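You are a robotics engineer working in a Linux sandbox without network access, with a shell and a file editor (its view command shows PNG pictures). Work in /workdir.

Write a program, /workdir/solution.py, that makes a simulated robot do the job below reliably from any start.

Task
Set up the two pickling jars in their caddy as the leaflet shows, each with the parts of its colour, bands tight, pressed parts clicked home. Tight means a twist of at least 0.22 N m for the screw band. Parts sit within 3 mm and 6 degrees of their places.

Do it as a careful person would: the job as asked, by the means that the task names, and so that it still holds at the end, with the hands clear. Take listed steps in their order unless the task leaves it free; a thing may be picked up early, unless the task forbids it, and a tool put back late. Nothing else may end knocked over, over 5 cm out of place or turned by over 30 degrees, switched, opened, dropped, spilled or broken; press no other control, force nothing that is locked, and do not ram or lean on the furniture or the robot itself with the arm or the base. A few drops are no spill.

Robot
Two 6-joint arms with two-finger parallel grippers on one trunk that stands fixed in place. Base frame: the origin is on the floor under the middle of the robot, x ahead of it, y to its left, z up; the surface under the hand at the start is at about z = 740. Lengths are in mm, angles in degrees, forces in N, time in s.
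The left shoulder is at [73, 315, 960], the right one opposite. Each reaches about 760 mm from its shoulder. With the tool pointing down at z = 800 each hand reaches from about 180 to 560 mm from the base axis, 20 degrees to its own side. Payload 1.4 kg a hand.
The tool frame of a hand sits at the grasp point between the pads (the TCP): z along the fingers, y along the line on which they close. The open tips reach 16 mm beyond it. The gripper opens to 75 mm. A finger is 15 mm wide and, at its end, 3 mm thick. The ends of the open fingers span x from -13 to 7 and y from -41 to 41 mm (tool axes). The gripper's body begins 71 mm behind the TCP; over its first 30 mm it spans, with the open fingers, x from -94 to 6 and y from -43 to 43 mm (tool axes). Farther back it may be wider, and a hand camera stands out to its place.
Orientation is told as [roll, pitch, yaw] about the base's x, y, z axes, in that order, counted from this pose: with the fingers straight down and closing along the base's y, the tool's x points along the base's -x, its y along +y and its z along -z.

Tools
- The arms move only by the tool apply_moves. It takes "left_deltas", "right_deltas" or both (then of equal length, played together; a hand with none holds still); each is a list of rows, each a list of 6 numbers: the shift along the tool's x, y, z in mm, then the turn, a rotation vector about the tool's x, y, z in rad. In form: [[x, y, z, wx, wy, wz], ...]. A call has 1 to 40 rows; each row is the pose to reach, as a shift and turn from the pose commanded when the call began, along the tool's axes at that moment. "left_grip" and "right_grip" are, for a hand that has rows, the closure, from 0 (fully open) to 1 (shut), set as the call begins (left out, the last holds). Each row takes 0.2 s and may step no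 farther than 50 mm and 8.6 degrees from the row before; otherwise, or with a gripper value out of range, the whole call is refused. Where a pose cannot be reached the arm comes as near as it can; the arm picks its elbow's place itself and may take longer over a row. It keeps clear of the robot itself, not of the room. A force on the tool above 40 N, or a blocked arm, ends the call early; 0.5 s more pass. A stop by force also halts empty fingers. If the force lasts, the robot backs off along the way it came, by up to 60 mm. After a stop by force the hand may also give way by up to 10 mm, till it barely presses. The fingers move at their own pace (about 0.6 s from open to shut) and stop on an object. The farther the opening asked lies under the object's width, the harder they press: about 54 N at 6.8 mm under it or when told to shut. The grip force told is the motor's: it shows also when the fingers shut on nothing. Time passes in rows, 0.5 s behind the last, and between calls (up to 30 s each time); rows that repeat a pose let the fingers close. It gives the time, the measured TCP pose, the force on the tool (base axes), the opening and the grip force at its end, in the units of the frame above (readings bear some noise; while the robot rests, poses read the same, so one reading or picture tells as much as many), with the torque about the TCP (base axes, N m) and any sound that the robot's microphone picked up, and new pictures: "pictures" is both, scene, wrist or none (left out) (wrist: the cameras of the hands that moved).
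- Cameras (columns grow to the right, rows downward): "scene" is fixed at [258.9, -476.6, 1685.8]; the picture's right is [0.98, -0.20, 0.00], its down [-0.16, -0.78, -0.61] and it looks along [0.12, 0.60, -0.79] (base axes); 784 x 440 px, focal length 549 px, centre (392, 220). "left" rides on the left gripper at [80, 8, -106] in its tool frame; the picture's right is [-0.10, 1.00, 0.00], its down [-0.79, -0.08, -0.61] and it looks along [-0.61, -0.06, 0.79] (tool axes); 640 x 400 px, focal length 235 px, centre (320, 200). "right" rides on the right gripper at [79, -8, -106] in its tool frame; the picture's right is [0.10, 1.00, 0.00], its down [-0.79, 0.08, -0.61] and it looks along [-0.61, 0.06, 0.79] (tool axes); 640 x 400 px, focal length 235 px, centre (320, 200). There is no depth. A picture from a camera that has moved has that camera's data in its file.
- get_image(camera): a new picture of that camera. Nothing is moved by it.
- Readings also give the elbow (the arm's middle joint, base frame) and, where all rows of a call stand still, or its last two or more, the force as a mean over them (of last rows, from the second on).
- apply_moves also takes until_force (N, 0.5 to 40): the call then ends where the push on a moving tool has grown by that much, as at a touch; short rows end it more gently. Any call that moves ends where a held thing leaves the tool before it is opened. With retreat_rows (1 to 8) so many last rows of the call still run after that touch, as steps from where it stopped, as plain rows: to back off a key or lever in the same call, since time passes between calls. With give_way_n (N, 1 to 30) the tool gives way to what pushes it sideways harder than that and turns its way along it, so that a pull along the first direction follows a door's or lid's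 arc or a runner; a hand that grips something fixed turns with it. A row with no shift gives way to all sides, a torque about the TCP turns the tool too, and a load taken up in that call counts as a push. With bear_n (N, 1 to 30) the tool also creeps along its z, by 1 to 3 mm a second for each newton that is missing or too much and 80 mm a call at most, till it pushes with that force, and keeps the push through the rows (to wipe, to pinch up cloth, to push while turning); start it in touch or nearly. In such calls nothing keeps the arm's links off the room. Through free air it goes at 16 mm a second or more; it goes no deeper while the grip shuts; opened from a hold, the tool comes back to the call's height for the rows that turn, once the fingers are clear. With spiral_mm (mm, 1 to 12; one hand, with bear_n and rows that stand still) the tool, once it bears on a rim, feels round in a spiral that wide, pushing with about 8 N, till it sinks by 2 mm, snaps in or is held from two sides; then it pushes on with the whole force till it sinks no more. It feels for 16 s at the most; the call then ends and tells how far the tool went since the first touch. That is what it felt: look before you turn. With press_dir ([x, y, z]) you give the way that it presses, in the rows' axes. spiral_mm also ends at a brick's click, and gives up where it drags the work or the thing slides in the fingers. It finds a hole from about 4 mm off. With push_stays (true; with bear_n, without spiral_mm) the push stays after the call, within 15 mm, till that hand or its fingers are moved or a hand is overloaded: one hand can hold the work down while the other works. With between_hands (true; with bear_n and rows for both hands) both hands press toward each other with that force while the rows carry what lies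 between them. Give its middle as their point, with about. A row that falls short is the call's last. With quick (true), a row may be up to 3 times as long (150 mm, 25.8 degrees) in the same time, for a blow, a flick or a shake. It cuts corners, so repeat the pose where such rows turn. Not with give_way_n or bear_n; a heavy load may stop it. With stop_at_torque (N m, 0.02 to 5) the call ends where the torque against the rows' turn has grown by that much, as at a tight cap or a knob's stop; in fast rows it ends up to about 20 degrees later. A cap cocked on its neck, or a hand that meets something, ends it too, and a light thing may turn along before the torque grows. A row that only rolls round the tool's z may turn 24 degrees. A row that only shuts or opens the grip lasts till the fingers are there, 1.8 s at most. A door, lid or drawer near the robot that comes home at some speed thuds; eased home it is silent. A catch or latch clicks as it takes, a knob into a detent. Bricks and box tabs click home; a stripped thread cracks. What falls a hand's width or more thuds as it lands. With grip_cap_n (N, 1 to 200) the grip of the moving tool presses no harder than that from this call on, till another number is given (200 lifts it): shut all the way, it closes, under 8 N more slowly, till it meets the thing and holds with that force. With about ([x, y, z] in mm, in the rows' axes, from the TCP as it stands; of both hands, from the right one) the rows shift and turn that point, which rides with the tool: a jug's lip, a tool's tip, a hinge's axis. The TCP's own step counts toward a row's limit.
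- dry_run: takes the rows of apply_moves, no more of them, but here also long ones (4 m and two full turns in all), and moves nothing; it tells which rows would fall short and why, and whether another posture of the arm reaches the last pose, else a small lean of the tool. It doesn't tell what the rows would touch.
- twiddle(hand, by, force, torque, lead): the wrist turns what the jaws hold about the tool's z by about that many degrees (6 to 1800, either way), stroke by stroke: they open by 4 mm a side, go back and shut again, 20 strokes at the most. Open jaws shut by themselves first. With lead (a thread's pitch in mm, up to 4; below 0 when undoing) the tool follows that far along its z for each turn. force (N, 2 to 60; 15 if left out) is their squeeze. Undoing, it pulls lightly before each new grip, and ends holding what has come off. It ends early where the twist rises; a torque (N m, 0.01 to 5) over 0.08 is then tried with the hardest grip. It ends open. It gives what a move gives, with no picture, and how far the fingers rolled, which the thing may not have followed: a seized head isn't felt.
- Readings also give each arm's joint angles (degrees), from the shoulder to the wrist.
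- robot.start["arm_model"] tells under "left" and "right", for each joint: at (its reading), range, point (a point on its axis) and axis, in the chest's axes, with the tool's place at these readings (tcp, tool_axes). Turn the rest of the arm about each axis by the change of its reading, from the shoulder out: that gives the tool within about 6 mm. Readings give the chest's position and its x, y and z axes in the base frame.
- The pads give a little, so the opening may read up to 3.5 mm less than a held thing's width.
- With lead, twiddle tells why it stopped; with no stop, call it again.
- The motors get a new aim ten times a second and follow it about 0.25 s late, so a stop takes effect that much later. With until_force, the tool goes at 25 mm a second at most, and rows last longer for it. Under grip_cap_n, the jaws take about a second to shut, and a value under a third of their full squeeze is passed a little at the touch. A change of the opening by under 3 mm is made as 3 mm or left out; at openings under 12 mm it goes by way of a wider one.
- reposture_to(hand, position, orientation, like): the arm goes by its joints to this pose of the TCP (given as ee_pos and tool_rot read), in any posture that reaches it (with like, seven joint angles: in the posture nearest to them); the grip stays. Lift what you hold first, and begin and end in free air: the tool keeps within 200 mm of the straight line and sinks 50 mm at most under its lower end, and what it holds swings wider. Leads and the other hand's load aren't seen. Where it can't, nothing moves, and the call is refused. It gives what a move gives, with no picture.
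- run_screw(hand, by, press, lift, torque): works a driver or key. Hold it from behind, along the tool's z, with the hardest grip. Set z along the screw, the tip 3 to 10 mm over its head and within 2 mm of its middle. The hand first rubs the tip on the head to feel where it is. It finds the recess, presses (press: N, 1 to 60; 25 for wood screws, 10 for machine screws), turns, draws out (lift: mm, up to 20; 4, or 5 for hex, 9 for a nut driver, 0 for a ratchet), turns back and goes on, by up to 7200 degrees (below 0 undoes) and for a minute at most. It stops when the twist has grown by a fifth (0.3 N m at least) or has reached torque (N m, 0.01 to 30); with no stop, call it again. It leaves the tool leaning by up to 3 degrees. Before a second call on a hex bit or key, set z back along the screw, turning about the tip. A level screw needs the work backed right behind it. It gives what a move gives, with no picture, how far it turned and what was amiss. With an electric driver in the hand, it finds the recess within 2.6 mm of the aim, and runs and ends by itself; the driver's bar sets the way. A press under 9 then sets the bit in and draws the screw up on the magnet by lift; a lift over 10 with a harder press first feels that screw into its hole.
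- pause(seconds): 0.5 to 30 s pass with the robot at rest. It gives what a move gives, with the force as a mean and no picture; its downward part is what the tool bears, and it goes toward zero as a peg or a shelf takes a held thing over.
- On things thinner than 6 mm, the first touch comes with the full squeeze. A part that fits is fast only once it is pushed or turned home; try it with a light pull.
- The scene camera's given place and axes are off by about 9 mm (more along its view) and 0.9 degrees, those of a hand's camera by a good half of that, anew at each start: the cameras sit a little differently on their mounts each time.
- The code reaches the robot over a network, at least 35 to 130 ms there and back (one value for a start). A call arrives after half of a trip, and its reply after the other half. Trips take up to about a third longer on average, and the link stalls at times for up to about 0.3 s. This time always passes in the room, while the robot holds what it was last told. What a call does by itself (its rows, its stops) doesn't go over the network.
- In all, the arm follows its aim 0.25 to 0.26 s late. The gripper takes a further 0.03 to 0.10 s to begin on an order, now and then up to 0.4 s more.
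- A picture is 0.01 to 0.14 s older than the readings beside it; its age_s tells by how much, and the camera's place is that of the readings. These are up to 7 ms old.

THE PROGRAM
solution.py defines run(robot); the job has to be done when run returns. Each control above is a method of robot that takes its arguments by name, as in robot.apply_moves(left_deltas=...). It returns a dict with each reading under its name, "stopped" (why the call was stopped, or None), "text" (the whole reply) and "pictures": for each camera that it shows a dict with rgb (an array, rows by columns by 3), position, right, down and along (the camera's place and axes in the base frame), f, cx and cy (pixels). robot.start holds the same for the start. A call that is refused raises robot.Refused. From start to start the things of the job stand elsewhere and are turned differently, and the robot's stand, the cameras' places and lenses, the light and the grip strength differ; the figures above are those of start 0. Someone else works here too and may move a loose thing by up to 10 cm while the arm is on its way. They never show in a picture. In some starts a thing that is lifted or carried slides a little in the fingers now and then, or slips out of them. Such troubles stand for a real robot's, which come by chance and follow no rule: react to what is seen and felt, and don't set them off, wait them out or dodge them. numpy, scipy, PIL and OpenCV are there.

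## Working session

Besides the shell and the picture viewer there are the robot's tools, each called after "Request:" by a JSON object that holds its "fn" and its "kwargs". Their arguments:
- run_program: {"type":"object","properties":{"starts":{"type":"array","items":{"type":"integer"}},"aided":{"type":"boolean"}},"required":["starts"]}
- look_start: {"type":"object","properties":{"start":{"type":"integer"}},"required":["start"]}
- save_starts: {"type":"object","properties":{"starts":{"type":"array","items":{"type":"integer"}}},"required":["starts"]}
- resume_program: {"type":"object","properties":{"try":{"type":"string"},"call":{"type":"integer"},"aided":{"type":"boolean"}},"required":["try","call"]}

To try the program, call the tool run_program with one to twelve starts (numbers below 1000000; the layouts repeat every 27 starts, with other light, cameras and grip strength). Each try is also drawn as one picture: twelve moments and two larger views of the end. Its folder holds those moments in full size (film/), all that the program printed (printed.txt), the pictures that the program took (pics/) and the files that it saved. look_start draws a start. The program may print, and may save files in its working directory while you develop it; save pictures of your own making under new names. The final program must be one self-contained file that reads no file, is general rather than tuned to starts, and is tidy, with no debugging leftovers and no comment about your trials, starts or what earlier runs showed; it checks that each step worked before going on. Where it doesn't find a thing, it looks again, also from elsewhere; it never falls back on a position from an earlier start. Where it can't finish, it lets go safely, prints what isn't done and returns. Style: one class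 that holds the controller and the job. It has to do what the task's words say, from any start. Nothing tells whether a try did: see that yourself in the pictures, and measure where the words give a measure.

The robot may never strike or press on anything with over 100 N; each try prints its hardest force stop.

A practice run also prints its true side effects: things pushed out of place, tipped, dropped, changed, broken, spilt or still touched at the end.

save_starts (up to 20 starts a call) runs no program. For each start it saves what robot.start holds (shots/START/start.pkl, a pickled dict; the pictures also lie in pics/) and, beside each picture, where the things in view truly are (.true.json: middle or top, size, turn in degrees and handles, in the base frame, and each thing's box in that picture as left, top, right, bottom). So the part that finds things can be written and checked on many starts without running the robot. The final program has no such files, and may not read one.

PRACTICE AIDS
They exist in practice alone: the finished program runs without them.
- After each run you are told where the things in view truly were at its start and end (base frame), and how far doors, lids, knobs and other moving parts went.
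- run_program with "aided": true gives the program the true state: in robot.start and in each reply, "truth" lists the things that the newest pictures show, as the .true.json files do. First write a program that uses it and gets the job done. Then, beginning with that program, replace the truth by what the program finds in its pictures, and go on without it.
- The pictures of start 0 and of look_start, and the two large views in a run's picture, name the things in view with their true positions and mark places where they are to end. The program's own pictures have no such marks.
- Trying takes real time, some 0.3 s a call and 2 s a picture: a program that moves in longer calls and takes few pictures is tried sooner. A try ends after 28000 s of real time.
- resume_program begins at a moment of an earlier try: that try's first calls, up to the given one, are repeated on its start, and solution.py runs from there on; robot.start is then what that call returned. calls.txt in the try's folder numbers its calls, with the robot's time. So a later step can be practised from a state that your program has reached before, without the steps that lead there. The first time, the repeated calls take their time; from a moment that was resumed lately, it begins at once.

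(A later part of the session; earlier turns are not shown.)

```bash
cd /workdir; cat src/e_model.py
```

```text
# ---------------------------------------------------------------- the job

SIDES = ("left", "right")
COLOURS = ("purple", "orange")
STACK = ("jar", "weight", "lid", "band", "grommet", "airlock", "bell", "cap")
PICKLES = {"purple": "cabbage", "orange": "carrot"}
PLAIN = {"caddy": "brown", "weight": "white", "bell": "white", "band": "metal",
         "tamper": "wood", "holder": "wood", "block": "wood"}
MAP = np.stack(np.meshgrid(np.arange(100, 1200, 10.0), np.arange(-1000, 1000, 10.0), TABLE, indexing="ij"), -1)[:, :, 0]


# How a part is held: its width, the lowest height of the fingertips, the squeeze, its weight, the best lean of the
# fingers with its leeway, and the most roll, in degrees. Where it goes: on what and how high; how far above that place it
# meets the mouth, below which height it stays in when let go, and at which it is let go or rests under the given push.
# How it lies: the height of its widest section, and the tilts at which it can rest, the usual one first.
COLUMNS = "width floor squeeze weight lean leeway roll on height depth stays rest push waist tilts".split()
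PARTS = {kind: Record(**dict(zip(COLUMNS, row))) for kind, row in {
    "jar": (50, 91, 200, 3.8, -10, 25, 0, "caddy", 10, 24, 2.8, 0, 2, 50, (0,)),
    "weight": (13.6, 15, 30, 0.4, -20, 10, 10, "jar", 73.3, 29, 4.3, 1.5, 0, 5, (0, 90, 128)),
    "lid": (23.8, 9, 40, 0, -10, 25, 0, "jar", 97, 5, 2.8, 0, 6, 6, (0, 141, 180)),
    "band": (58, 2.5, 40, 0, -5, 20, 0, "jar", 92.3, 12, 9.2, 6.2, 4, 7, (0, 90, 180)),
    "grommet": (22, 9.5, 6, 0, -10, 20, 20, "lid", 10.5, 7.5, 3, 2, 6, 12.5, (0, 56, 90, 180)),
    "airlock": (33, 30, 30, 0, -10, 20, 0, "grommet", 2.5, 14.5, 11.5, 5, 0, 38, (90, 180)),
    "bell": (22, 24, 15, 0, -10, 25, 0, "airlock", 26, 34, 14.3, 11.5, 0, 17, (0, 90, 180)),
    "cap": (39, 2.5, 30, 0, -10, 20, 0, "airlock", 49, 11, 8, 1, 4, 6, (0, 90, 180)),
    "tamper": (22, 83, 30, 0.2, -20, 25, 0, "caddy", 10, 24, 2.8, 0, 2, 89, (0, 90))}.items()}
CLICKING = ("grommet", "airlock", "cap")
FASTENED = CLICKING + ("band",)
TIGHT = 0.4
RELAY, HOPELESS = 5, 60
INNER_VIEWS = [(280, 300, 950, -25, 3), (300, 110, 950, -5, 0), (450, 120, 980, -35, -20), (440, 310, 980, -5, -15)]
OUTER_VIEWS = [(470, 500, 980, 10, -18), (300, 500, 950, 35, 0)]


def ancestors(thing):
    return [thing] + ancestors(thing.parent) if hasattr(thing, "kind") else []


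def title(thing):
    return f"{thing.jar} {thing.kind}" if thing.jar else thing.kind


def tilt(pose):
    return np.degrees(np.arccos(np.clip(pose[2, 2], -1, 1)))


def pad_height(thing, pitch):
    """How high above a part's foot the pads take it: to fit it, or to set it upright."""
    part, tips = PARTS[thing.kind], 7 * (abs(np.cos(pitch)) + abs(np.sin(pitch)))
    if not thing.righting:
        return part.floor + tips
    return np.where(np.cos(pitch) > 0, np.maximum(part.waist, 2.5 + tips), np.minimum(part.waist, thing.form.height - 2.5 - tips))


def standing(yaw=0.0):
    return frame(R=spin(2, yaw))


def resting(kind, tilt, yaws):
    """Poses of a thing on the plane z = 0, its middle above the origin and its top tipped toward each yaw."""
    form, angle = SHAPES[kind], np.radians(tilt)
    height = max((s.r * np.sin(angle) + (form.height / 2 - s.z) * np.cos(angle)).max() for s in form.hull)
    return list(frame(height * UP, spin(2, np.asarray(yaws)) @ spin(1, angle)) @ frame(-form.middle))


def stances(kind, upset=False):
    """The poses in which a thing may lie on the table: as it is laid out or, after a fall, all."""
    turns, tilts = SHAPES[kind].turns, PARTS[kind].tilts[:None if upset else 1] if kind in PARTS else (0,)
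    return [pose for tilt in tilts for pose in resting(kind, tilt, np.radians(
        np.arange(0, 360 / turns, 7.5) if turns else np.arange(0, 360, 15 if tilt % 180 else 360)))]


class Mishap(Exception):
    """A move did not go as planned."""


class DeadEnd(Mishap):
    """Trying the same again would not help."""


class Pickler:
    """The controller and the job."""

    def __init__(self, robot):
        self.robot = robot
        self.covariance = np.zeros((0, 0))
        self.nodes, self.chance = [], np.random.default_rng(0)
        self.arms = [self.new_arm(side, robot.start) for side in SIDES]
        self.things = [self.new_thing(kind, colour) for kind in STACK for colour in COLOURS]
        self.caddy, self.tamper, self.holder = (self.new_thing(kind) for kind in ("caddy", "tamper", "holder"))
        self.things += [self.caddy, self.tamper, self.holder, self.new_thing("block"), self.new_thing("block")]
        self.stand_tamper()
        self.leaflet, self.active, self.order = None, self.arms[0], []
        self.table = np.zeros(MAP.shape[:2], bool)
        self.table_edges = np.zeros((0, 3))

    # ------------------------------------------------------------ the model and its filter

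    def new_slot(self, covariance):
        size = len(self.covariance)
        self.covariance = np.pad(self.covariance, (0, len(covariance)))
        self.covariance[size:, size:] = covariance
        return slice(size, size + len(covariance))

    def new_node(self, parent, local, covariance, **rest):
        slot = self.new_slot(covariance)
        self.nodes.append(Record(parent=parent, local=local, slot=slot, loose=np.zeros((6, 6)), **rest))
        return self.nodes[-1]

    def new_thing(self, kind, colour=None):
        shade = PICKLES[colour] if kind == "jar" else PLAIN.get(kind, colour)
        return self.new_node(None, frame(), np.zeros((6, 6)), kind=kind, jar=colour, shade=shade, form=SHAPES[kind],
                             known=False, sought=False, upset=False, seen=None, misses=0, snags=0, fast=False, done=False,
                             righting=False, width=0, faces=np.zeros(4))

    def new_arm(self, side, start):
        geometry = arm_geometry(start["arm_model"][side], np.round(start["chest position"]))
        foot = geometry.points[0]
        base = self.new_node(None, frame(foot), doubt((15, 6, 6), (0.4, 0.8, 0.01)))
        arm = Record(side=side, geometry=geometry, base=base, errors=np.zeros(JOINT_DOUBT.shape), held=None,
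                     slot=self.new_slot(np.diag(JOINT_DOUBT.ravel() ** 2)), slack=np.zeros(6), load=np.zeros(3),
                     outward=np.sign(foot[1]), opening=start[side + "_gripper_width"], bias=np.zeros(6), out=False,
                     green=np.array([0.0, -0.18, 4.7]), shut=False, goal=np.zeros(6), shunned=[])
        arm.q = arm.command = self.joints_read(arm, start)
        arm.present = arm.q, arm.slack
        picture = start["pictures"][side]
        axes = Rotation.from_matrix(np.c_[picture["right"], picture["down"], picture["along"]]).as_matrix()
        mount = inverse(tool_at(geometry, arm.q)) @ frame(picture["position"], axes)
        arm.camera = self.new_node(arm, mount, doubt(5, 0.5))
        arm.fingers = self.new_node(arm, frame(), np.zeros((6, 6)), kind="fingers", form=SHAPES["fingers"], shade="dark")
        return arm

    @staticmethod
    def joints_read(arm, reply):
        """The joint readings, sharpened by the finer reading of the tool's position."""
        q = arm.geometry.sign * (np.radians(reply[arm.side + "_joint angles"])[JOINTS] - REST)
        poses = links(arm.geometry, q)
        rates = np.cross(joint_axes(poses), poses[6, :3, 3] - poses[:6, :3, 3])
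        return q + rates @ np.linalg.solve(rates.T @ rates + 2e4 * np.eye(3), reply[arm.side + "_ee_pos"] - poses[6, :3, 3])

    def locate(self, node):
        """A node's pose in the base frame, and how the filter's state moves it. An arm stands for its tool."""
        if node is None:
            return np.eye(4), np.zeros((6, len(self.covariance)))
        if hasattr(node, "geometry"):
            T, rates = self.locate(node.base)
            terms = error_terms(node.geometry, node.q, node.load, node.slack)
            poses = T @ frame(-node.geometry.points[0]) @ links(node.geometry, node.q + (terms * node.errors).sum(0))
            axes = joint_axes(poses)
            screws = np.c_[np.cross(poses[:6, :3, 3], axes), axes].T
            rates[:, node.slot] = (screws[:, None] * terms).reshape(6, -1)
            return poses[6], rates
        T, rates = self.locate(node.parent)
        T = T @ node.local
        rates[:, node.slot] = adjoint(T)
        return T, rates

    def pose(self, node):
        if node is None or hasattr(node, "geometry"):
            return self.locate(node)[0]
        return self.pose(node.parent) @ node.local

    def middle(self, thing):
        return apply(self.pose(thing), thing.form.middle[None])[0]

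    def relative(self, origin, node):
        (A, origin_rates), (B, rates) = self.locate(origin), self.locate(node)
        return inverse(A) @ B, adjoint(inverse(B)) @ (rates - origin_rates)

    def attach(self, thing, parent, local, covariance, loose=np.zeros((6, 6))):
        """Starts a thing's estimate anew, at a pose in its parent's frame; loose is how it may shift unnoticed."""
        thing.parent, thing.local, thing.loose, thing.known, thing.misses = parent, local, loose, True, 0
        self.covariance[thing.slot], self.covariance[:, thing.slot] = 0, 0
        self.covariance[thing.slot, thing.slot] = covariance

    def stand_tamper(self):
        self.attach(self.tamper, self.holder, frame(HOLDER_FLOOR * UP), doubt((0.7, 0.7, 0.3), (1.5, 1.5, 0)))
        self.tamper.known, self.tamper.upset = self.holder.known, False

    def put_on_table(self, thing, pose, shift, turn):
        axes = np.kron(np.eye(2), pose[:3, :3])
        turns = bool(thing.form.turns or abs(pose[2, 2]) < 0.95)
        self.attach(thing, None, pose, axes.T @ doubt((shift, shift, 0.1), (0.1, 0.1, turn * turns)) @ axes,
                    axes.T @ doubt((3, 3, 0), (0, 0, turns * min(200 / thing.form.radius, 8))) @ axes)

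    def assume(self, arm, q, slack):
        """Takes a new posture; the drift of the joints fades with the way gone."""
        keep = np.exp(-abs(q - arm.q).sum() / np.radians(25) - 0.03)
        drift = np.arange(6, 12) + arm.slot.start
        arm.q, arm.slack = q, slack
        arm.errors[1] *= keep
        self.covariance[drift] *= keep
        self.covariance[:, drift] *= keep
        self.covariance[drift, drift] += (1 - keep ** 2) * JOINT_DOUBT[1] ** 2

    def correct(self, origin, node, fitted):
        """The iterated update of the filter by a pose that was fitted to a picture."""
        H, b, total = fitted.H, fitted.b, np.zeros(len(self.covariance))
        for _ in range(3):
            A, rates = self.relative(origin, node)
            gain = self.covariance @ rates.T @ np.linalg.inv(np.eye(6) + H @ rates @ self.covariance @ rates.T)
            change = gain @ (b - H @ (pose_to_step(inverse(fitted.A) @ A) - rates @ total)) - total
            total += change
            steps = step_to_pose(np.array([change[other.slot] for other in self.nodes]))
            for other, step in zip(self.nodes, steps):
                other.local = other.local @ step
            for arm in self.arms:
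                arm.errors += change[arm.slot].reshape(JOINT_DOUBT.shape)
            if abs(change).max() < 0.5:
                break
        self.covariance -= gain @ H @ rates @ self.covariance
        self.covariance = (self.covariance + self.covariance.T) / 2

    # ------------------------------------------------------------ seeing

    def new_view(self, arm, picture):
        view = Record(arm=arm, q=arm.q, slack=arm.slack, opening=arm.opening, rgb=picture["rgb"], f=picture["f"],
                      centre=np.array([picture["cx"], picture["cy"]]) - 0.5, mask=np.zeros(picture["rgb"].shape[:2], bool))
        view.mask = gripper_mask(view, inverse(arm.camera.local), view.opening)
        arm.green = develop(view, arm.green)
        return view

    def recall(self, view):
        """Puts the arm of the model where it stood for a picture, and gives the camera's pose."""
        if view.arm.q is not view.q:
            self.assume(view.arm, view.q, view.slack)
        return self.pose(view.arm.camera)

    def visible(self, view, thing, points, A, absent=None):
        """Which points of a thing neither the gripper nor any known thing hides, but for the absent one."""
        P = apply(A, points)
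        if thing.kind == "fingers":
            return in_sight(view, P, False) & (points[:, 2] > -45)
        at_tool = apply(view.arm.camera.local, P)
        between = (abs(at_tool[:, 1]) < view.opening / 2 + 1) & (length(at_tool) < 60)
        seen = in_sight(view, P, ~between)
        camera = self.pose(view.arm.camera)
        for other in self.things:
            if other.known and other is not absent and seen.any():
                B = inverse(A) if other is thing else inverse(self.pose(other)) @ camera
                seen[seen] = ~hidden(other.form, apply(B, P[seen]), B[:3, 3])
        return seen

    def backdrop(self, view, thing):
        """Points, in the camera's frame, on the edges of what a part belongs on, and how clearly each of them shows."""
        places, marks = [], []
        for other in ancestors(self.seat_of(thing)[0])[:2]:
            A = self.relative(view.arm.camera, other)[0]
            points, tangents = edges(view, other.form, A)
            uv, normal, _ = pixel_rates(view, A, points, tangents)
            offsets, clear = edge_steps(view, uv, normal, 1.5)
            seen = self.visible(view, other, points, A, thing)
            places.append(apply(A, points[seen]))
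            marks.append((clear * (abs(offsets) < 0.8))[seen])
        return np.vstack(places), np.concatenate(marks)

    def observe(self, view, thing, start=None, thorough=False):
        """Fits a thing to a picture and learns from it. True if it's there, False if not, None if out of sight."""
        expected, rates = self.relative(view.arm.camera, thing)
        spread, loose = rates @ self.covariance @ rates.T, thing.loose * (4 if thorough else 1)
        start = expected if start is None else start
        trials = [(start, spread, False), (start, spread, True)] + [(start, spread + loose, True)] * bool(loose.any())
        if thorough:
            steps = self.chance.multivariate_normal(np.zeros(6), spread + loose, 16, check_valid="ignore")
            trials += [(A, spread + loose, True) for A in start @ step_to_pose(steps)]
        best, mistakable = None, thing.shade in COLOURS and thing.parent and not (thing.done or thing.fast)
        backdrop, marks = self.backdrop(view, thing) if mistakable else (None, None)
        for A, covariance, coarse in trials:
            fitted = fit(view, thing.form, thing.shade, A, expected, covariance,
                         lambda points, A: self.visible(view, thing, points, A), coarse)
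            if fitted and mistakable:
                behind = hidden(thing.form, apply(inverse(fitted.A), backdrop), inverse(fitted.A)[:3, 3])
                fitted.merit -= 2 * max(marks[behind].sum() / (behind.sum() + 6) - 0.3, 0)
            margin = 0.03 if covariance is spread or not thing.parent else 0.14
            if fitted and (not best or fitted.merit > best.merit + margin and (fitted.count > 40 or covariance is spread)):
                best = fitted
            if best and best.merit > 0.45 + 0.1 * thorough:
                break
        thing.fitted = best
        if not best or best.merit < (0.4 if thing.kind == "fingers" else -0.08 if thing.parent in self.arms else 0):
            return False if best else None
        if misfit(best, expected, spread) > 25:
            self.covariance[thing.slot, thing.slot] += loose
        self.correct(view.arm.camera, thing, best)
        if thing.kind == "jar":
            self.read_label(view, thing)
        return True

    def observe_all(self, view):
        """Fits the things that appear large enough, the largest first, and notes which were seen."""
        camera = self.recall(view)
        for thing in self.things:
            thing.seen, thing.size = None, thing.form.bound * view.f / length(self.pose(thing)[:3, 3] - camera[:3, 3])
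        for thing in sorted(self.things, key=lambda thing: -thing.size):
            if thing.known and thing.size > 7 and not (thing.done and thing.kind in ("weight", "bell")):
                thing.seen = self.observe(view, thing)

    def read_label(self, view, jar):
        """Gathers for each face of a jar how surely it shows the label, a band lighter than the strips beside it."""
        A = self.relative(view.arm.camera, jar)[0]
        spots = LABEL + np.array([[[x, 0, z] for x in np.linspace(-16, 16, 13)] for z in (-16, -8, 8, 16)])
        for face in range(4):
            eye = inverse(A @ standing(face * np.pi / 2))[:3, 3] - LABEL
            points = spots @ spin(2, face * np.pi / 2).T
            seen = self.visible(view, jar, points.reshape(-1, 3), A).reshape(4, -1).all(0)
            if -eye[1] > 0.3 * length(eye) and seen.sum() > 3:
                light = np.log(sample(view.rgb, project(view, apply(A, points[:, seen])))[..., 1:] + 4).mean(-1)
                contrast = min(np.median(light[1] - light[0]), np.median(light[2] - light[3]))
                jar.faces[face] = np.clip(jar.faces[face] + np.clip(contrast / 0.15 - 1.3, -1, 1) * seen.mean(), -4, 4)

    def face_label(self, jar):
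        """Turns a jar's frame to its likeliest label, and tells whether that is sure."""
        best = jar.faces.argmax()
        turn = adjoint(standing(best * np.pi / 2))
        jar.local, jar.faces = jar.local @ standing(best * np.pi / 2), np.roll(jar.faces, -best)
        jar.loose = turn.T @ jar.loose @ turn
        self.covariance[jar.slot] = turn.T @ self.covariance[jar.slot]
        self.covariance[:, jar.slot] = self.covariance[:, jar.slot] @ turn
        return jar.faces[0] - jar.faces[1:].max() > 1.4

    def covered(self, view, camera, shade):
        """The pixels taken by the gripper, by known things, and by surroundings that may look like this shade."""
        image = np.zeros(view.mask.shape, np.uint8)
        for thing in self.things:
            if thing.known:
                image |= silhouette(view, patches(thing.form.hull), inverse(camera) @ self.pose(thing))
        if shade in ("white", "metal", "wood"):
            image |= silhouette(view, [(np.vstack([LEAFLET, LEAFLET * [1, 1, 0]]), 1)], inverse(camera) @ self.leaflet)
        if shade in ("white", "metal"):
            image |= self.on_table(on_plane(view, camera, np.dstack(np.indices(image.shape)[::-1]), TABLE)) < 0
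        return grown(image, 2) | view.mask

    def find_caddy(self, views):
        """Finds the caddy in pictures of cameras that may still be far off, and sets those right by it."""
        caddy, found = self.caddy, []
        for view in views:
            found += sightings(view, self.recall(view), caddy.form, caddy.shade, stances("caddy"), view.mask)
        found = sorted((s for s in found if s.overlap > 0.65), key=lambda s: -s.overlap * s.shown ** 2)
        for s in found:
            s.pose = inverse(s.camera) @ s.pose
        for s in found:
            pose = self.recall(s.view) @ s.pose
            ways = [s.pose, s.pose @ standing(np.pi)]
            if not caddy.known:
                votes = [sum(sample(tint(s.view, colour), project(s.view, apply(A, np.array(list(product(
                    x + np.arange(-20, 21, 5), TAG_Y + np.arange(-20, 21, 4), [34])))))[None]).mean()
                    * (colour == "purple") for colour, x in POCKETS.items()) for A in ways]
                if max(votes) > 25:
                    start = ways[np.argmax(votes)]
                    pose = self.recall(s.view) @ start
                    self.put_on_table(caddy, frame([*pose[:2, 3], TABLE], spin(2, heading(pose[:3, 0]))), 40, 10)
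                    caddy.known = bool(self.observe(s.view, caddy, start))
            elif length(pose[:2, 3] - caddy.local[:2, 3]) < 90:
                self.observe(s.view, caddy, ways[int(pose[:3, 0] @ caddy.local[:3, 0] < 0)])

    def map_table(self, views):
        """Marks where the table was seen, and takes the outline of that."""
        for view in views:
            P = apply(inverse(self.recall(view)), MAP)
            green = sample(tint(view, "table"), project(view, P)) > 200
            self.table |= green & in_sight(view, P) & (length(P) < 1000)
        solid_part = cv2.morphologyEx(np.uint8(self.table), cv2.MORPH_OPEN, np.ones((5, 5), np.uint8))
        _, labels, boxes, _ = cv2.connectedComponentsWithStats(solid_part)
        if len(boxes) > 1:
            cells = np.float32(MAP[labels == 1 + boxes[1:, 4].argmax()][:, :2])
            box = cv2.boxPoints(cv2.minAreaRect(cells)).astype(float)
            middles = (box + np.roll(box, 1, axis=0)) / 2
            normals = (middles - box.mean(0)) / length(middles - box.mean(0))[:, None]
            self.table_edges = np.c_[normals, (normals * middles).sum(1)]

    def on_table(self, points):
        """How far points lie inside the table's outline."""
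        return (self.table_edges[:, 2] - points[..., :2] @ self.table_edges[:, :2].T).min(-1)

    def find_leaflet(self, views):
        """Searches the pose at which the leaflet's margin is white, with no white just beyond it."""
        across, up = LEAFLET[0] - LEAFLET[1], LEAFLET[2] - LEAFLET[1]

        def border(inset):
            u, v = np.array([(a, b) for a, b in product(np.linspace(0, 1, 9), np.linspace(0, 1, 5))
                             if a in (0, 1) or b == 0]).T[:, :, None]
            return (LEAFLET[1] + u * across + v * up
                    + inset * ((1 - 2 * u) * across / length(across) + (1 - 2 * v) * up / length(up)))

        cameras = [inverse(self.recall(view)) for view in views]
        best, spans = np.array([750, self.pose(self.caddy)[1, 3], 0]), np.array([300, 360, 1.2])
        for count, gap in ((25, 30), (9, 14), (9, 8), (9, 5)):
            grid = best + spans * np.array(list(product(np.linspace(-1, 1, count), repeat=3)))
            poses = frame(np.c_[grid[:, :2], np.full(len(grid), TABLE)], spin(2, grid[:, 2]))
            score = np.zeros(len(grid))
            for sign in (1, -1):
                points = apply(poses, border(sign * gap)).astype(np.float32)
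                for view, camera in zip(views, cameras):
                    P = apply(camera.astype(np.float32), points)
                    score += sign * (in_sight(view, P) * (sample(tint(view, "white"), project(view, P)) - 100)).sum(1)
            best, spans = grid[score.argmax()], spans * 3 / (count - 1)
        self.leaflet = poses[score.argmax()]

    def find(self, wanted, views):
        """Looks for things on the table; each goes to the spot at which most pictures show its shape."""
        groups = {(thing.kind, thing.shade, thing.upset): [] for thing in wanted}
        for view in views:
            camera = self.recall(view)
            covers = {shade: self.covered(view, camera, shade) for shade in {thing.shade for thing in wanted}}
            for (kind, shade, upset), found in groups.items():
                form = SHAPES["stand" if kind == "holder" and self.tamper.parent is self.holder else kind]
                found += sightings(view, camera, form, shade, stances(kind, upset), covers[shade])
        choices = []
        for key, found in groups.items():
            for s in found:
                s.spot = apply(s.pose, SHAPES[key[0]].middle[None])[0]
                s.worth = (s.overlap - 0.3) ** 2 * s.shown * min(s.area / 200, 1)
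            choices += [(s.overlap > 0.6, sum(t.worth for t in found if length(t.spot - s.spot) < 15) + s.worth, key, s)
                        for s in found if (s.overlap > 0.6 or key[0] == "airlock") and self.on_table(s.spot) > 0]
        for *_, key, s in sorted(choices, key=lambda choice: choice[:2], reverse=True):
            thing = next((t for t in wanted if not t.known and (t.kind, t.shade, t.upset) == key), None)
            room = self.room(np.vstack([s.spot, apply(s.pose, corners(SHAPES[key[0]]))]), [t for t in self.things if t.known])
            if (thing and room[0] > 6 and room.min() > -4
                    and self.covered(s.view, self.recall(s.view), None)[s.pixels].mean() < 0.4):
                before, thing.faces = thing.local if thing.local[2, 3] else s.pose, np.zeros(4)
                if thing is self.caddy and s.pose[:3, 0] @ before[:3, 0] < 0:
                    s.pose = s.pose @ standing(np.pi)
                self.put_on_table(thing, s.pose, 5, 8)
                if self.observe(s.view, thing, inverse(s.camera) @ s.pose):
                    self.mark(thing, True)
                else:
                    thing.known, thing.local = False, before

    def room(self, points, things, within=90.0):
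        """The distance of points from the nearest of these things, up to a limit."""
        result = np.full(points.shape[:-1], within)
        for thing in things:
            T = self.pose(thing)
            near = length(points - apply(T, thing.form.middle[None])[0]) < thing.form.bound + within
            if near.any():
                result[near] = np.minimum(result[near], distance(thing.form, apply(inverse(T), points[near])))
        return result

    def missing(self):
        return [thing for thing in self.things if not thing.known and thing.parent is None]

    def mark(self, thing, known):
        """Notes a thing as found or as lost, with all that sits on it."""
        for other in self.things:
            if thing in ancestors(other):
                other.known, other.sought = known, False

    def lose(self, thing):
        """Notes that a part has fallen, somewhere below the place where it was."""
        self.put_on_table(thing, frame([*self.middle(thing)[:2], TABLE]), 5, 5)
        thing.known, thing.sought, thing.upset, thing.fast = False, False, True, False

    def confirm(self, view, thing):
        """Searches a picture thoroughly for a thing that it didn't show at once; gives it up after repeated misses."""
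        if thing.known and thing.seen is False:
            thing.seen = self.observe(view, thing, thorough=True)
            thing.misses = 0 if thing.seen else thing.misses + 1
            if thing.misses > 2 and thing.parent is None:
                self.mark(thing, False)
            elif thing.misses > 2 and thing.parent not in self.arms and not (thing.fast or thing.done):
                self.lose(thing)
        return thing.known and thing.seen is not False

    def follow_changes(self, view):
        """Gives up the places of things that a picture doesn't show there, and looks for all that is missing."""
        camera = self.recall(view)
        for thing in self.things:
            if thing.seen:
                thing.misses = 0
            elif thing.seen is False and thing.parent is None and thing.fitted.count > 30:
                place = (silhouette(view, thing.form.tinted, inverse(camera) @ thing.local) > 0) & ~view.mask
                bare = place.sum() > 40 and tint(view, "table")[place].mean() > 150
                thing.misses += 3 if bare else thing.size > 25 and thing.fitted.coloured < 0.4
                self.mark(thing, thing.misses < 3)
        if self.missing():
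            self.find(self.missing(), [view])

    def make_sense(self, views):
        """Builds the model from the pictures of the survey."""
        for view in views:
            self.observe(view, view.arm.fingers, thorough=True)
        for view in views:
            view.mask = gripper_mask(view, inverse(view.arm.camera.local), view.opening)
        self.find_caddy(views)
        if not self.caddy.known:
            return
        self.map_table(views)
        self.find_leaflet(views)
        for coloured in (False, False, True, True):
            wanted = [thing for thing in self.missing() if coloured or thing.shade not in COLOURS]
            if wanted:
                self.find(wanted, views)
                for view in views:
                    self.observe_all(view)
        self.table[:] = False
        self.map_table(views)
        self.find_leaflet(views)
```

```bash
cd /workdir; cat src/f_move.py src/g_plan.py
```

```text
    # ------------------------------------------------------------ moving

    def take(self, reply):
        """Takes in the readings of a reply."""
        for arm in self.arms:
            q = self.joints_read(arm, reply)
            if abs(q - arm.q).max() > 0.002 or arm is self.active:
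                self.assume(arm, q, np.clip(arm.slack + (q - arm.q) / np.radians(0.2), -1, 1))
            arm.present, arm.opening = (arm.q, arm.slack), reply[arm.side + "_gripper_width"]
            arm.force = np.array(reply.get(arm.side + "_mean force", reply[arm.side + "_ft_force"]))
            arm.moment = np.array(reply[arm.side + "_moment"])

    def return_to_present(self):
        """Puts the arms of the model back, after earlier pictures were recalled."""
        for arm in self.arms:
            self.assume(arm, *arm.present)

    def send(self, arm, commands, opening=None, **options):
        """Plays rows of joint commands, in as many calls as they need; gives the last reply."""
        self.active, commands = arm, subdivided(arm.geometry, arm.command, commands)
        if opening is not None:
            options[arm.side + "_grip"], arm.shut = 1 - opening / OPEN, opening == 0
        for first in range(0, len(commands), 40):
            part = commands[first:first + 40]
            rows = pose_to_step(inverse(tool_at(arm.geometry, arm.command)) @ tool_at(arm.geometry, part))
            reply = self.robot.apply_moves(**{arm.side + "_deltas": rows.tolist()}, **options)
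            self.take(reply)
            arm.command = part[-1]
            if arm.held and arm.held.kind in CLICKING and "snap" in reply.get("heard", ""):
                arm.held.fast = True
            if reply["stopped"] or "out of reach" in reply["text"]:
                arm.command, arm.bias = arm.q, np.zeros(6)
                if reply["stopped"] and "stop_at_torque" in options:
                    break
                raise Mishap(reply["stopped"] or "the arm can't get there")
        return reply

    def true_links(self, arm, q):
        errors = (error_terms(arm.geometry, q, arm.load, arm.slack) * arm.errors).sum(-2)
        return self.pose(arm.base) @ frame(-arm.geometry.points[0]) @ links(arm.geometry, q + errors)

    def joints_to(self, arm, T):
        """The joint readings at which the tool truly stands at T."""
        q = true = joints_for(arm.geometry, frame(arm.geometry.points[0]) @ inverse(self.pose(arm.base)) @ T)
        for _ in range(2):
            q = true - (error_terms(arm.geometry, q, arm.load, arm.slack) * arm.errors).sum(-2)
        return q

    def yielding(self, arm, force, point=None, twist=0.0):
        """How far the command has to lead the joints for the tool to exert a force and a twist about the vertical."""
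        poses = self.true_links(arm, arm.q)
        point = poses[6, :3, 3] if point is None else point
        return (torques(poses, point, force) + np.multiply.outer(twist, joint_axes(poses)[:, 2])) / STIFFNESS

    def follow(self, arm, postures, speed, **options):
        """Moves through free air along postures, with the command ahead by what friction and load hold back."""
        path = np.vstack([arm.q, paced(arm.geometry, [arm.q, *postures], speed)])
        lead, commands, run = arm.command - arm.q, [], np.zeros(6)
        for step, q in zip(np.diff(path, axis=0), path[1:]):
            run = np.where(run * step > 0, run, 0) + step
            steady = arm.bias + FRICTION * np.sign(step) - self.yielding(arm, arm.load)
            lead = lead + (steady - lead) * np.minimum(abs(step) / (2 * FRICTION), 1)
            commands.append(q + lead)
        reply = self.send(arm, commands, **options)
        arm.bias = arm.bias + 0.4 * (abs(run) > 4 * FRICTION) * np.clip(path[-1] - arm.q, -0.02, 0.02)
        return reply

    def shortfall(self, arm, q, T):
        """By how many mm a posture, kept within the joints' limits, misses a pose."""
        tool = self.true_links(arm, np.clip(q, *arm.geometry.limits.T))[..., 6, :, :]
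        return length(apply(tool, FINGER) - apply(T, FINGER)).max(-1)

    def glide(self, arm, goal, speed=12, **options):
        """Moves the tool along a straight line."""
        start = self.pose(arm)
        step, shares = pose_to_step(inverse(start) @ goal), np.linspace(0, 1, 7)[1:, None]
        tools = start @ step_to_pose(shares * step)
        postures = self.joints_to(arm, tools)
        if self.shortfall(arm, postures, tools).max() > 6:
            raise Mishap("a pose is out of reach")
        return self.follow(arm, postures, speed, **options)

    def settle(self, arm, goal, sideways, upward, tries=4):
        """Repeats a short move until the held thing's foot, or else the pads, are within these tolerances."""
        point = np.r_[arm.held.local[:3, 3] if arm.held else PAD, 1]
        for _ in range(tries):
            tool = self.pose(arm)
            miss, turn = (tool - goal) @ point, pose_to_step(inverse(tool) @ goal)[3:]
            if length(miss[:2]) < sideways and abs(miss[2]) < upward and length(turn) < 0.025:
                break
            self.glide(arm, goal)

    def grip(self, arm, opening, force=200):
        """Sets the fingers and waits for them."""
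        self.send(arm, [arm.command], opening, grip_cap_n=force)
        for _ in range(4):
            before = arm.opening
            self.send(arm, [arm.command] * 2)
            if abs(arm.opening - before) < 0.5:
                break

    def look(self, arm):
        """Takes a picture with a hand's camera and brings the model up to date."""
        view = self.new_view(arm, self.robot.get_image(camera=arm.side)["pictures"][arm.side])
        if arm.opening > OPEN - 1:
            self.observe(view, arm.fingers)
        self.observe_all(view)
        if sum(thing.size * (1 if thing.seen else -1) for thing in self.things if thing.seen is not None) < 0:
            drift = np.arange(6, 12) + arm.slot.start
            self.covariance[drift, drift] += (8 * JOINT_DOUBT[1]) ** 2
            self.observe_all(view)
        self.follow_changes(view)
        return view

    def clearance(self, arm, q, balls, ignored=(), touched=(), alone=False):
        """The least gap between the arm and its surroundings, for each posture.

        The fingers alone may come near the things in touched, where None stands for the table.
        """
        poses = self.true_links(arm, q)
        P = np.concatenate([apply(poses[..., 6, :, :], balls[:, :3]), arm_balls(poses)], axis=-2)
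        radii = np.r_[balls[:, 3], ARM_RADII]
        fingers = 100 * (np.arange(len(radii)) < 2 * len(FINGER_BALLS))
        things = [thing for thing in self.things if thing not in ignored and thing is not arm.held]
        gaps = [P[..., 2] - TABLE + fingers * (None in touched),
                self.room(P, [thing for thing in things if thing not in touched]),
                self.room(P, [thing for thing in things if thing in touched]) + fingers]
        gaps += [edge[2] + (100 if abs(edge[1]) > 0.7 else 0) - P[..., :2] @ edge[:2]
                 for edge in self.table_edges if edge[0] > -0.7]
        if self.leaflet is not None:
            x, y, z = np.moveaxis(apply(inverse(self.leaflet), P), -1, 0)
            gaps.append(np.max([0.52 * z - 0.85 * x, abs(y) - LEAFLET[0, 1], z - LEAFLET[2, 2], -x], axis=0) - 8)
        other = self.true_links(self.other(arm), self.other(arm).q)
        centres = np.vstack([apply(other[6], np.array([[-15, 0, -30], [-44, 0, -100], [60, 0, -115]])), arm_balls(other)])
        gaps += [length(P - centre) - radius for centre, radius in zip(centres, (70, 75, 60, 60, 50, 50)) if not alone]
        return np.minimum((np.min(gaps, axis=0) - radii).min(-1), trunk_gap(arm.geometry, q, balls))

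    def other(self, arm):
        return self.arms[arm is self.arms[0]]

    def balls(self, arm):
        """Balls that fill the hand and mark the corners of what it holds."""
        load = apply(arm.held.local, corners(arm.held.form)) if arm.held else np.zeros((0, 3))
        return np.vstack([hand_balls(arm.opening), np.pad(load, ((0, 0), (0, 1)))])

    def withdraw(self, arm):
        """Takes the hand straight up, or back where it can't rise, until it is clear of everything."""
        for _ in range(4):
            tool, balls = self.pose(arm), self.balls(arm)
            now, steps = self.clearance(arm, arm.q, balls), np.arange(6, 127, 6.0)
            ways = UP - np.multiply.outer([0, 0.5, 1.5, 9], tool[:3, 2])
            goals = frame((ways / length(ways)[:, None])[:, None] * steps[:, None]) @ tool
            q = self.joints_to(arm, goals)
            gaps = self.clearance(arm, q, balls)
            rank = np.arange(len(ways))[:, None]
            fine = ((gaps > now - 1.5) | (rank == 0)) & (self.shortfall(arm, q, goals) < 3)
            worth = np.where(np.logical_and.accumulate(fine, axis=1), np.minimum(gaps, 15) - steps / 30 - rank, -np.inf)
            if now > 10 or worth.max() < now + 1:
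                break
            self.glide(arm, goals.reshape(-1, 4, 4)[worth.argmax()])

    def route(self, arm, goal):
        """The shortest clear path to a posture, by way of raised and drawn back postures at both ends."""
        balls = self.balls(arm)
        ends = np.array([arm.q, goal])
        tools, gaps = self.true_links(arm, ends)[:, 6], self.clearance(arm, ends, balls)
        tips = tools[:, :3, 3]

        def spare(start, end):
            q = np.linspace(start, end, int(abs(end - start).sum() / 0.04) + 3)
            away = length(self.true_links(arm, q)[:, None, 6, :3, 3] - tips)
            return (self.clearance(arm, q, balls) - np.minimum((gaps - 2 + 0.2 * away).min(1), 22)).min()

        vias = []
        for end, tool in zip(ends, tools):
            inward = (arm.geometry.points[0] - tool[:3, 3]) * [1, 1, 0]
            inward /= length(inward)
            across = np.cross(inward, UP)
            shifts = list(product(range(0, 241, 30), range(0, 241, 40), (0, -0.25)))
            postures = self.joints_to(arm, np.array([
                frame(tool[:3, 3] + up * UP + back * inward, Rotation.from_rotvec(swing * across).as_matrix() @ tool[:3, :3])
                for up, back, swing in shifts]))
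            postures[0] = end
            vias.append([Record(q=q, cost=up + 0.8 * back - 300 * swing, end=end, spare=None)
                         for q, (up, back, swing) in zip(postures, shifts)
                         if joint_margin(arm.geometry, q) > 0.05 or up == back == swing == 0])
        tested = 0
        for a, b in sorted(product(*vias), key=lambda pair: pair[0].cost + pair[1].cost + 60 * length(pair[0].q - pair[1].q)):
            for via in (a, b):
                via.spare = spare(via.end, via.q) if via.spare is None else via.spare
            if min(a.spare, b.spare) > 0:
                if spare(a.q, b.q) > 0:
                    return [a.q, b.q, goal]
                tested += 1
                if tested > 1500:
                    break
        raise Mishap("no clear path")

    def travel(self, arm, goal):
        """Takes the tool to a pose along a clear path, once the other arm is out of the way."""
        if self.other(arm).out:
            self.park(self.other(arm))
        arm.out, arm.goal, self.active = True, self.joints_to(arm, goal), arm
        self.withdraw(arm)
        self.follow(arm, self.route(arm, arm.goal), 25 if arm.held else 40)

    def park(self, arm):
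        pitch = np.radians(lean(self.pose(arm))) if arm.held and arm.held.kind == "jar" else 0.0
        goal = hand_pose((235, 400 * arm.outward, 985), 0.5 * arm.outward, pitch)
        self.withdraw(arm)
        self.follow(arm, self.route(arm, self.joints_to(arm, goal)), 40)
        arm.out = False

    # ------------------------------------------------------------ planning

    @contextmanager
    def foreseen(self, thing):
        """Shows the model as it will be at a part's turn, with the earlier parts in their seats."""
        earlier = [(t, t.parent, t.local) for t in self.order[:self.order.index(thing)] if not t.done]
        for other, *_ in earlier:
            other.parent, other.local = self.seat_of(other)
        try:
            yield
        finally:
            for other, parent, local in earlier:
                other.parent, other.local = parent, local

    def grasps(self, thing, pose, kinds, support, leeway, awkward=False):
        """For each arm and each kind of grasp of a part at a pose: its cost, and the tool's best pose for it.

        Awkward grasps are searched more finely, and may have one finger lower than the other.
        """
        part, on_end = PARTS[thing.kind], abs(pose[2, 2]) > 0.97
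        yaws = np.radians(np.arange(0, 360, 360 if thing.form.turns else 180 if not on_end else 5 if awkward else 15))
        most = awkward * (part.roll if on_end else 30)
        yaws, rolls = np.array(list(product(yaws, np.radians(np.arange(-most, most + 1, 10 if on_end else 5))))).T[:, :, None]
        tools = raised(rolled(pose @ standing(yaws) @ kinds, rolls), 7 * abs(rolls) * (not on_end))
        balls = hand_balls(min(thing.width + (10 if support else 16), OPEN))
        rise = part.depth - part.rest + 15 if support else 35
        middle = apply(pose, thing.form.middle[None])
        others = [t for t in self.things if t is not thing and t not in ancestors(support)]
        possible = (tools[..., 2, 2] < 0.1) & ((apply(tools, balls[:, :3])[..., 2] - balls[:, 3]).min(-1) > TABLE - 0.5)
        cost = np.full((2,) + possible.shape, np.inf)
        for arm, row in zip(self.arms, cost):
            fits = possible & (joint_margin(arm.geometry, joints_for(arm.geometry, tools)) > -0.05)
            q = self.joints_to(arm, raised(tools[fits], np.array([[0], [rise / 2], [rise]])))
            margin = np.degrees(joint_margin(arm.geometry, q).min(0))
            fits[fits], q, margin = margin > 8, q[:, margin > 8], margin[margin > 8]
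            if fits.any():
                gap = self.clearance(arm, q, balls, [thing], [None] + ancestors(support), alone=True).min(0)
                rays = (apply(tools[fits], arm.camera.local[None, :3, 3]) - middle) * np.linspace(0.15, 0.7, 7)[:, None]
                row[fits] = np.where(gap > 3, 0, np.inf) + (
                    8 * ramp(gap, 20, 0) ** 2 + 6 * ramp(margin, 30, 6) ** 2 + ((lean(tools[fits]) - part.lean) / leeway) ** 2
                    + (q[0, :, 5] / 1.6) ** 2 + (q[0, :, 4] / 0.6) ** 2 + 3 * ramp(self.room(middle + rays, others).min(1), 6, 0)
                    + sum(3 * np.exp(-(length(q[2] - goal) / 0.4) ** 2) for goal in arm.shunned))
        cost += (rolls / 0.2) ** 2
        if thing.kind == "band" and support:
            cost += sum(np.minimum(np.roll(cost, step, axis=1), 20) for step in (-2, -1, 1, 2)) / 8
        return Record(cost=cost.min(1).ravel(), tools=tools[cost.argmin(1), np.arange(len(kinds))].reshape(-1, 4, 4))

    def free_spots(self, thing):
        """Poses on the table, well apart, at which a part could be set down; a fallen one may be let go askew."""
        form, tilts = thing.form, PARTS[thing.kind].tilts
        cells = MAP[::2, ::2].reshape(-1, 3)
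        cells = cells[(self.on_table(cells) > 55) & (cells[:, 0] > 230) & (cells[:, 0] < 560) & (abs(cells[:, 1]) < 560)]
        room = self.room(cells + 8 * UP, [t for t in self.things if t is not thing], 120.0) - form.bound
        spots = []
        for cell, free in sorted(zip(cells, room), key=lambda pair: -min(pair[1], 45) + abs(pair[0][0] - 380) / 20):
            if free > 12 - form.height / 4 and all(length(cell - spot) > 70 for spot in spots):
                spots.append(cell)
        if thing.upset:
            spots = sorted(spots[:12], key=lambda spot: length(spot - self.middle(thing)))[:5]
            steady = np.degrees(np.arctan2(form.hull[0].r[0], form.height / 2))
            tilts = [t for t in tilts if t < 180] + [share * steady for share in (0.3, 0.6) if tilts[0] == 0]
        yaws = heading(self.pose(self.caddy)[:3, 0]) + np.radians(np.arange(0, 360, 30))
        return [frame(spot) @ stand for spot in spots for t in tilts[:None if thing.upset else 1]
                for stand in resting(thing.kind, t, yaws[:None if t or form.turns else 1])]

    def plan(self, thing, away=False):
        """The next leg of a part's way: to its seat, or to a spot on the table, for a new grasp or to put it away."""
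        part, pose, (support, seat) = PARTS[thing.kind], self.pose(thing), self.seat_of(thing)
        held = thing.parent in self.arms
        if not held:
            thing.righting = thing.upset and (tilt(pose) > 100 or 2 * thing.form.radius > part.width + 1)
            thing.width = 2 * thing.form.radius if thing.righting else part.width
        sideways = thing.upset or part.tilts[0] > 0 and thing.parent is not support
        leeway = 45 if sideways else part.leeway
        pitches = np.radians(np.arange(*(-180, 180) if thing.righting else (-130, 131) if sideways else (-60, 21), 5))
        yaws = np.radians(np.arange(0, 360, 15 if thing.form.turns else 360))
        fresh = hand_pose(pad_height(thing, pitches)[:, None] * UP, yaws[:, None], pitches).reshape(-1, 4, 4)

        def options(kinds, spots):
            return [self.grasps(thing, self.pose(support) @ seat, kinds, support, leeway)] + [
                self.grasps(thing, spot, kinds, None, leeway) for spot in spots]

        def onward(spots):
            if thing.upset:
                return [RELAY * (1 + tilt(spot) / 30) for spot in spots]
            with self.foreseen(thing):
                costs = np.array([end.cost for end in options(fresh, spots)])
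            legs = np.array([(costs + row).min(1) for row in costs]) + RELAY
            best = np.minimum(legs[0], (legs[1:] + legs[0, 1:, None]).min(0, initial=np.inf))
            return list(np.minimum(best[1:], HOPELESS if away else np.inf))

        if held:
            kinds = inverse(thing.local)[None]
            kinds = kinds if thing.form.turns else standing(np.pi / 2 - heading(kinds[0, :3, 1])) @ kinds
            start = Record(cost=np.array([0 if arm.held is thing else np.inf for arm in self.arms]), tools=[pose] * 2)
        else:
            kinds, start = fresh, self.grasps(thing, pose, fresh, thing.parent, leeway)
            if start.cost.min() > RELAY and thing.parent is None:
                start = self.grasps(thing, pose, fresh, None, leeway, awkward=True)
        ends, spots, rest = options(kinds, []), [], [np.inf if away or thing.righting else 0]
        reached = np.isfinite(start.cost).any()
        if reached and (start.cost + ends[0].cost).min() + rest[0] > RELAY + 2 and (away or not self.seated(thing)):
            spots = self.free_spots(thing)
            ends, rest = options(kinds, spots), rest + onward(spots)
        total = np.array([start.cost + end.cost + more for end, more in zip(ends, rest)])
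        index, way = np.unravel_index(total.argmin(), total.shape)
        return Record(arm=self.arms[2 * way // total.shape[1]], grasp=inverse(pose) @ start.tools[way], reached=reached,
                      spot=spots[index - 1] if index else None, tool=ends[index].tools[way], cost=total[index, way])

    def barred(self, thing):
        """Whether a part had better be fetched now, because it will be hard to get at when its turn comes."""
        with self.foreseen(thing):
            later = self.plan(thing)
        return not later.reached or later.cost > 2 * RELAY + 2 and min(later.cost - 2, HOPELESS) > self.plan(thing, True).cost

    def inspect(self, point, eyes, appeal=None):
        """Looks at a point with a free hand, from a place that appeals and is apart from the earlier ones in eyes."""
        choices = []
        for arm in self.arms:
            yaws, pitches, ranges = np.array(list(product(range(-75, 76, 25), range(-45, 16, 15), (200, 240, 300, 400)))).T
            R = spin(2, heading(point - arm.geometry.points[0]) + np.radians(yaws)) @ spin(1, np.radians(pitches)) @ DOWN
            places = point - ranges[:, None] * (R @ [-0.3, 0, 0.95])
            tools = frame(places, R) @ frame(-arm.camera.local[:3, 3])
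            q = self.joints_to(arm, tools)
            fits = (joint_margin(arm.geometry, q) > 0.15) & (self.clearance(arm, q, hand_balls(OPEN), alone=True) > 35)
            blind = self.room(point + (places - point)[:, None] * np.linspace(0.25, 0.7, 7)[:, None], self.things).min(1) < 3
            choices += [(min([200, *(length(eye - other) for other in eyes)]) / 150 - far / 400 + 0.2 * (arm is self.active)
                         + (appeal(eye) if appeal else 2 * (eye - point)[2] / far) - hid, arm, tool, eye)
                        for tool, eye, far, hid in zip(tools[fits], places[fits], ranges[fits], blind[fits]) if not arm.held]
        if not choices:
            return self.look(self.active)
        _, arm, tool, eye = max(choices, key=lambda choice: choice[0])
        eyes.append(eye)
        self.travel(arm, tool)
        return self.look(arm)
```

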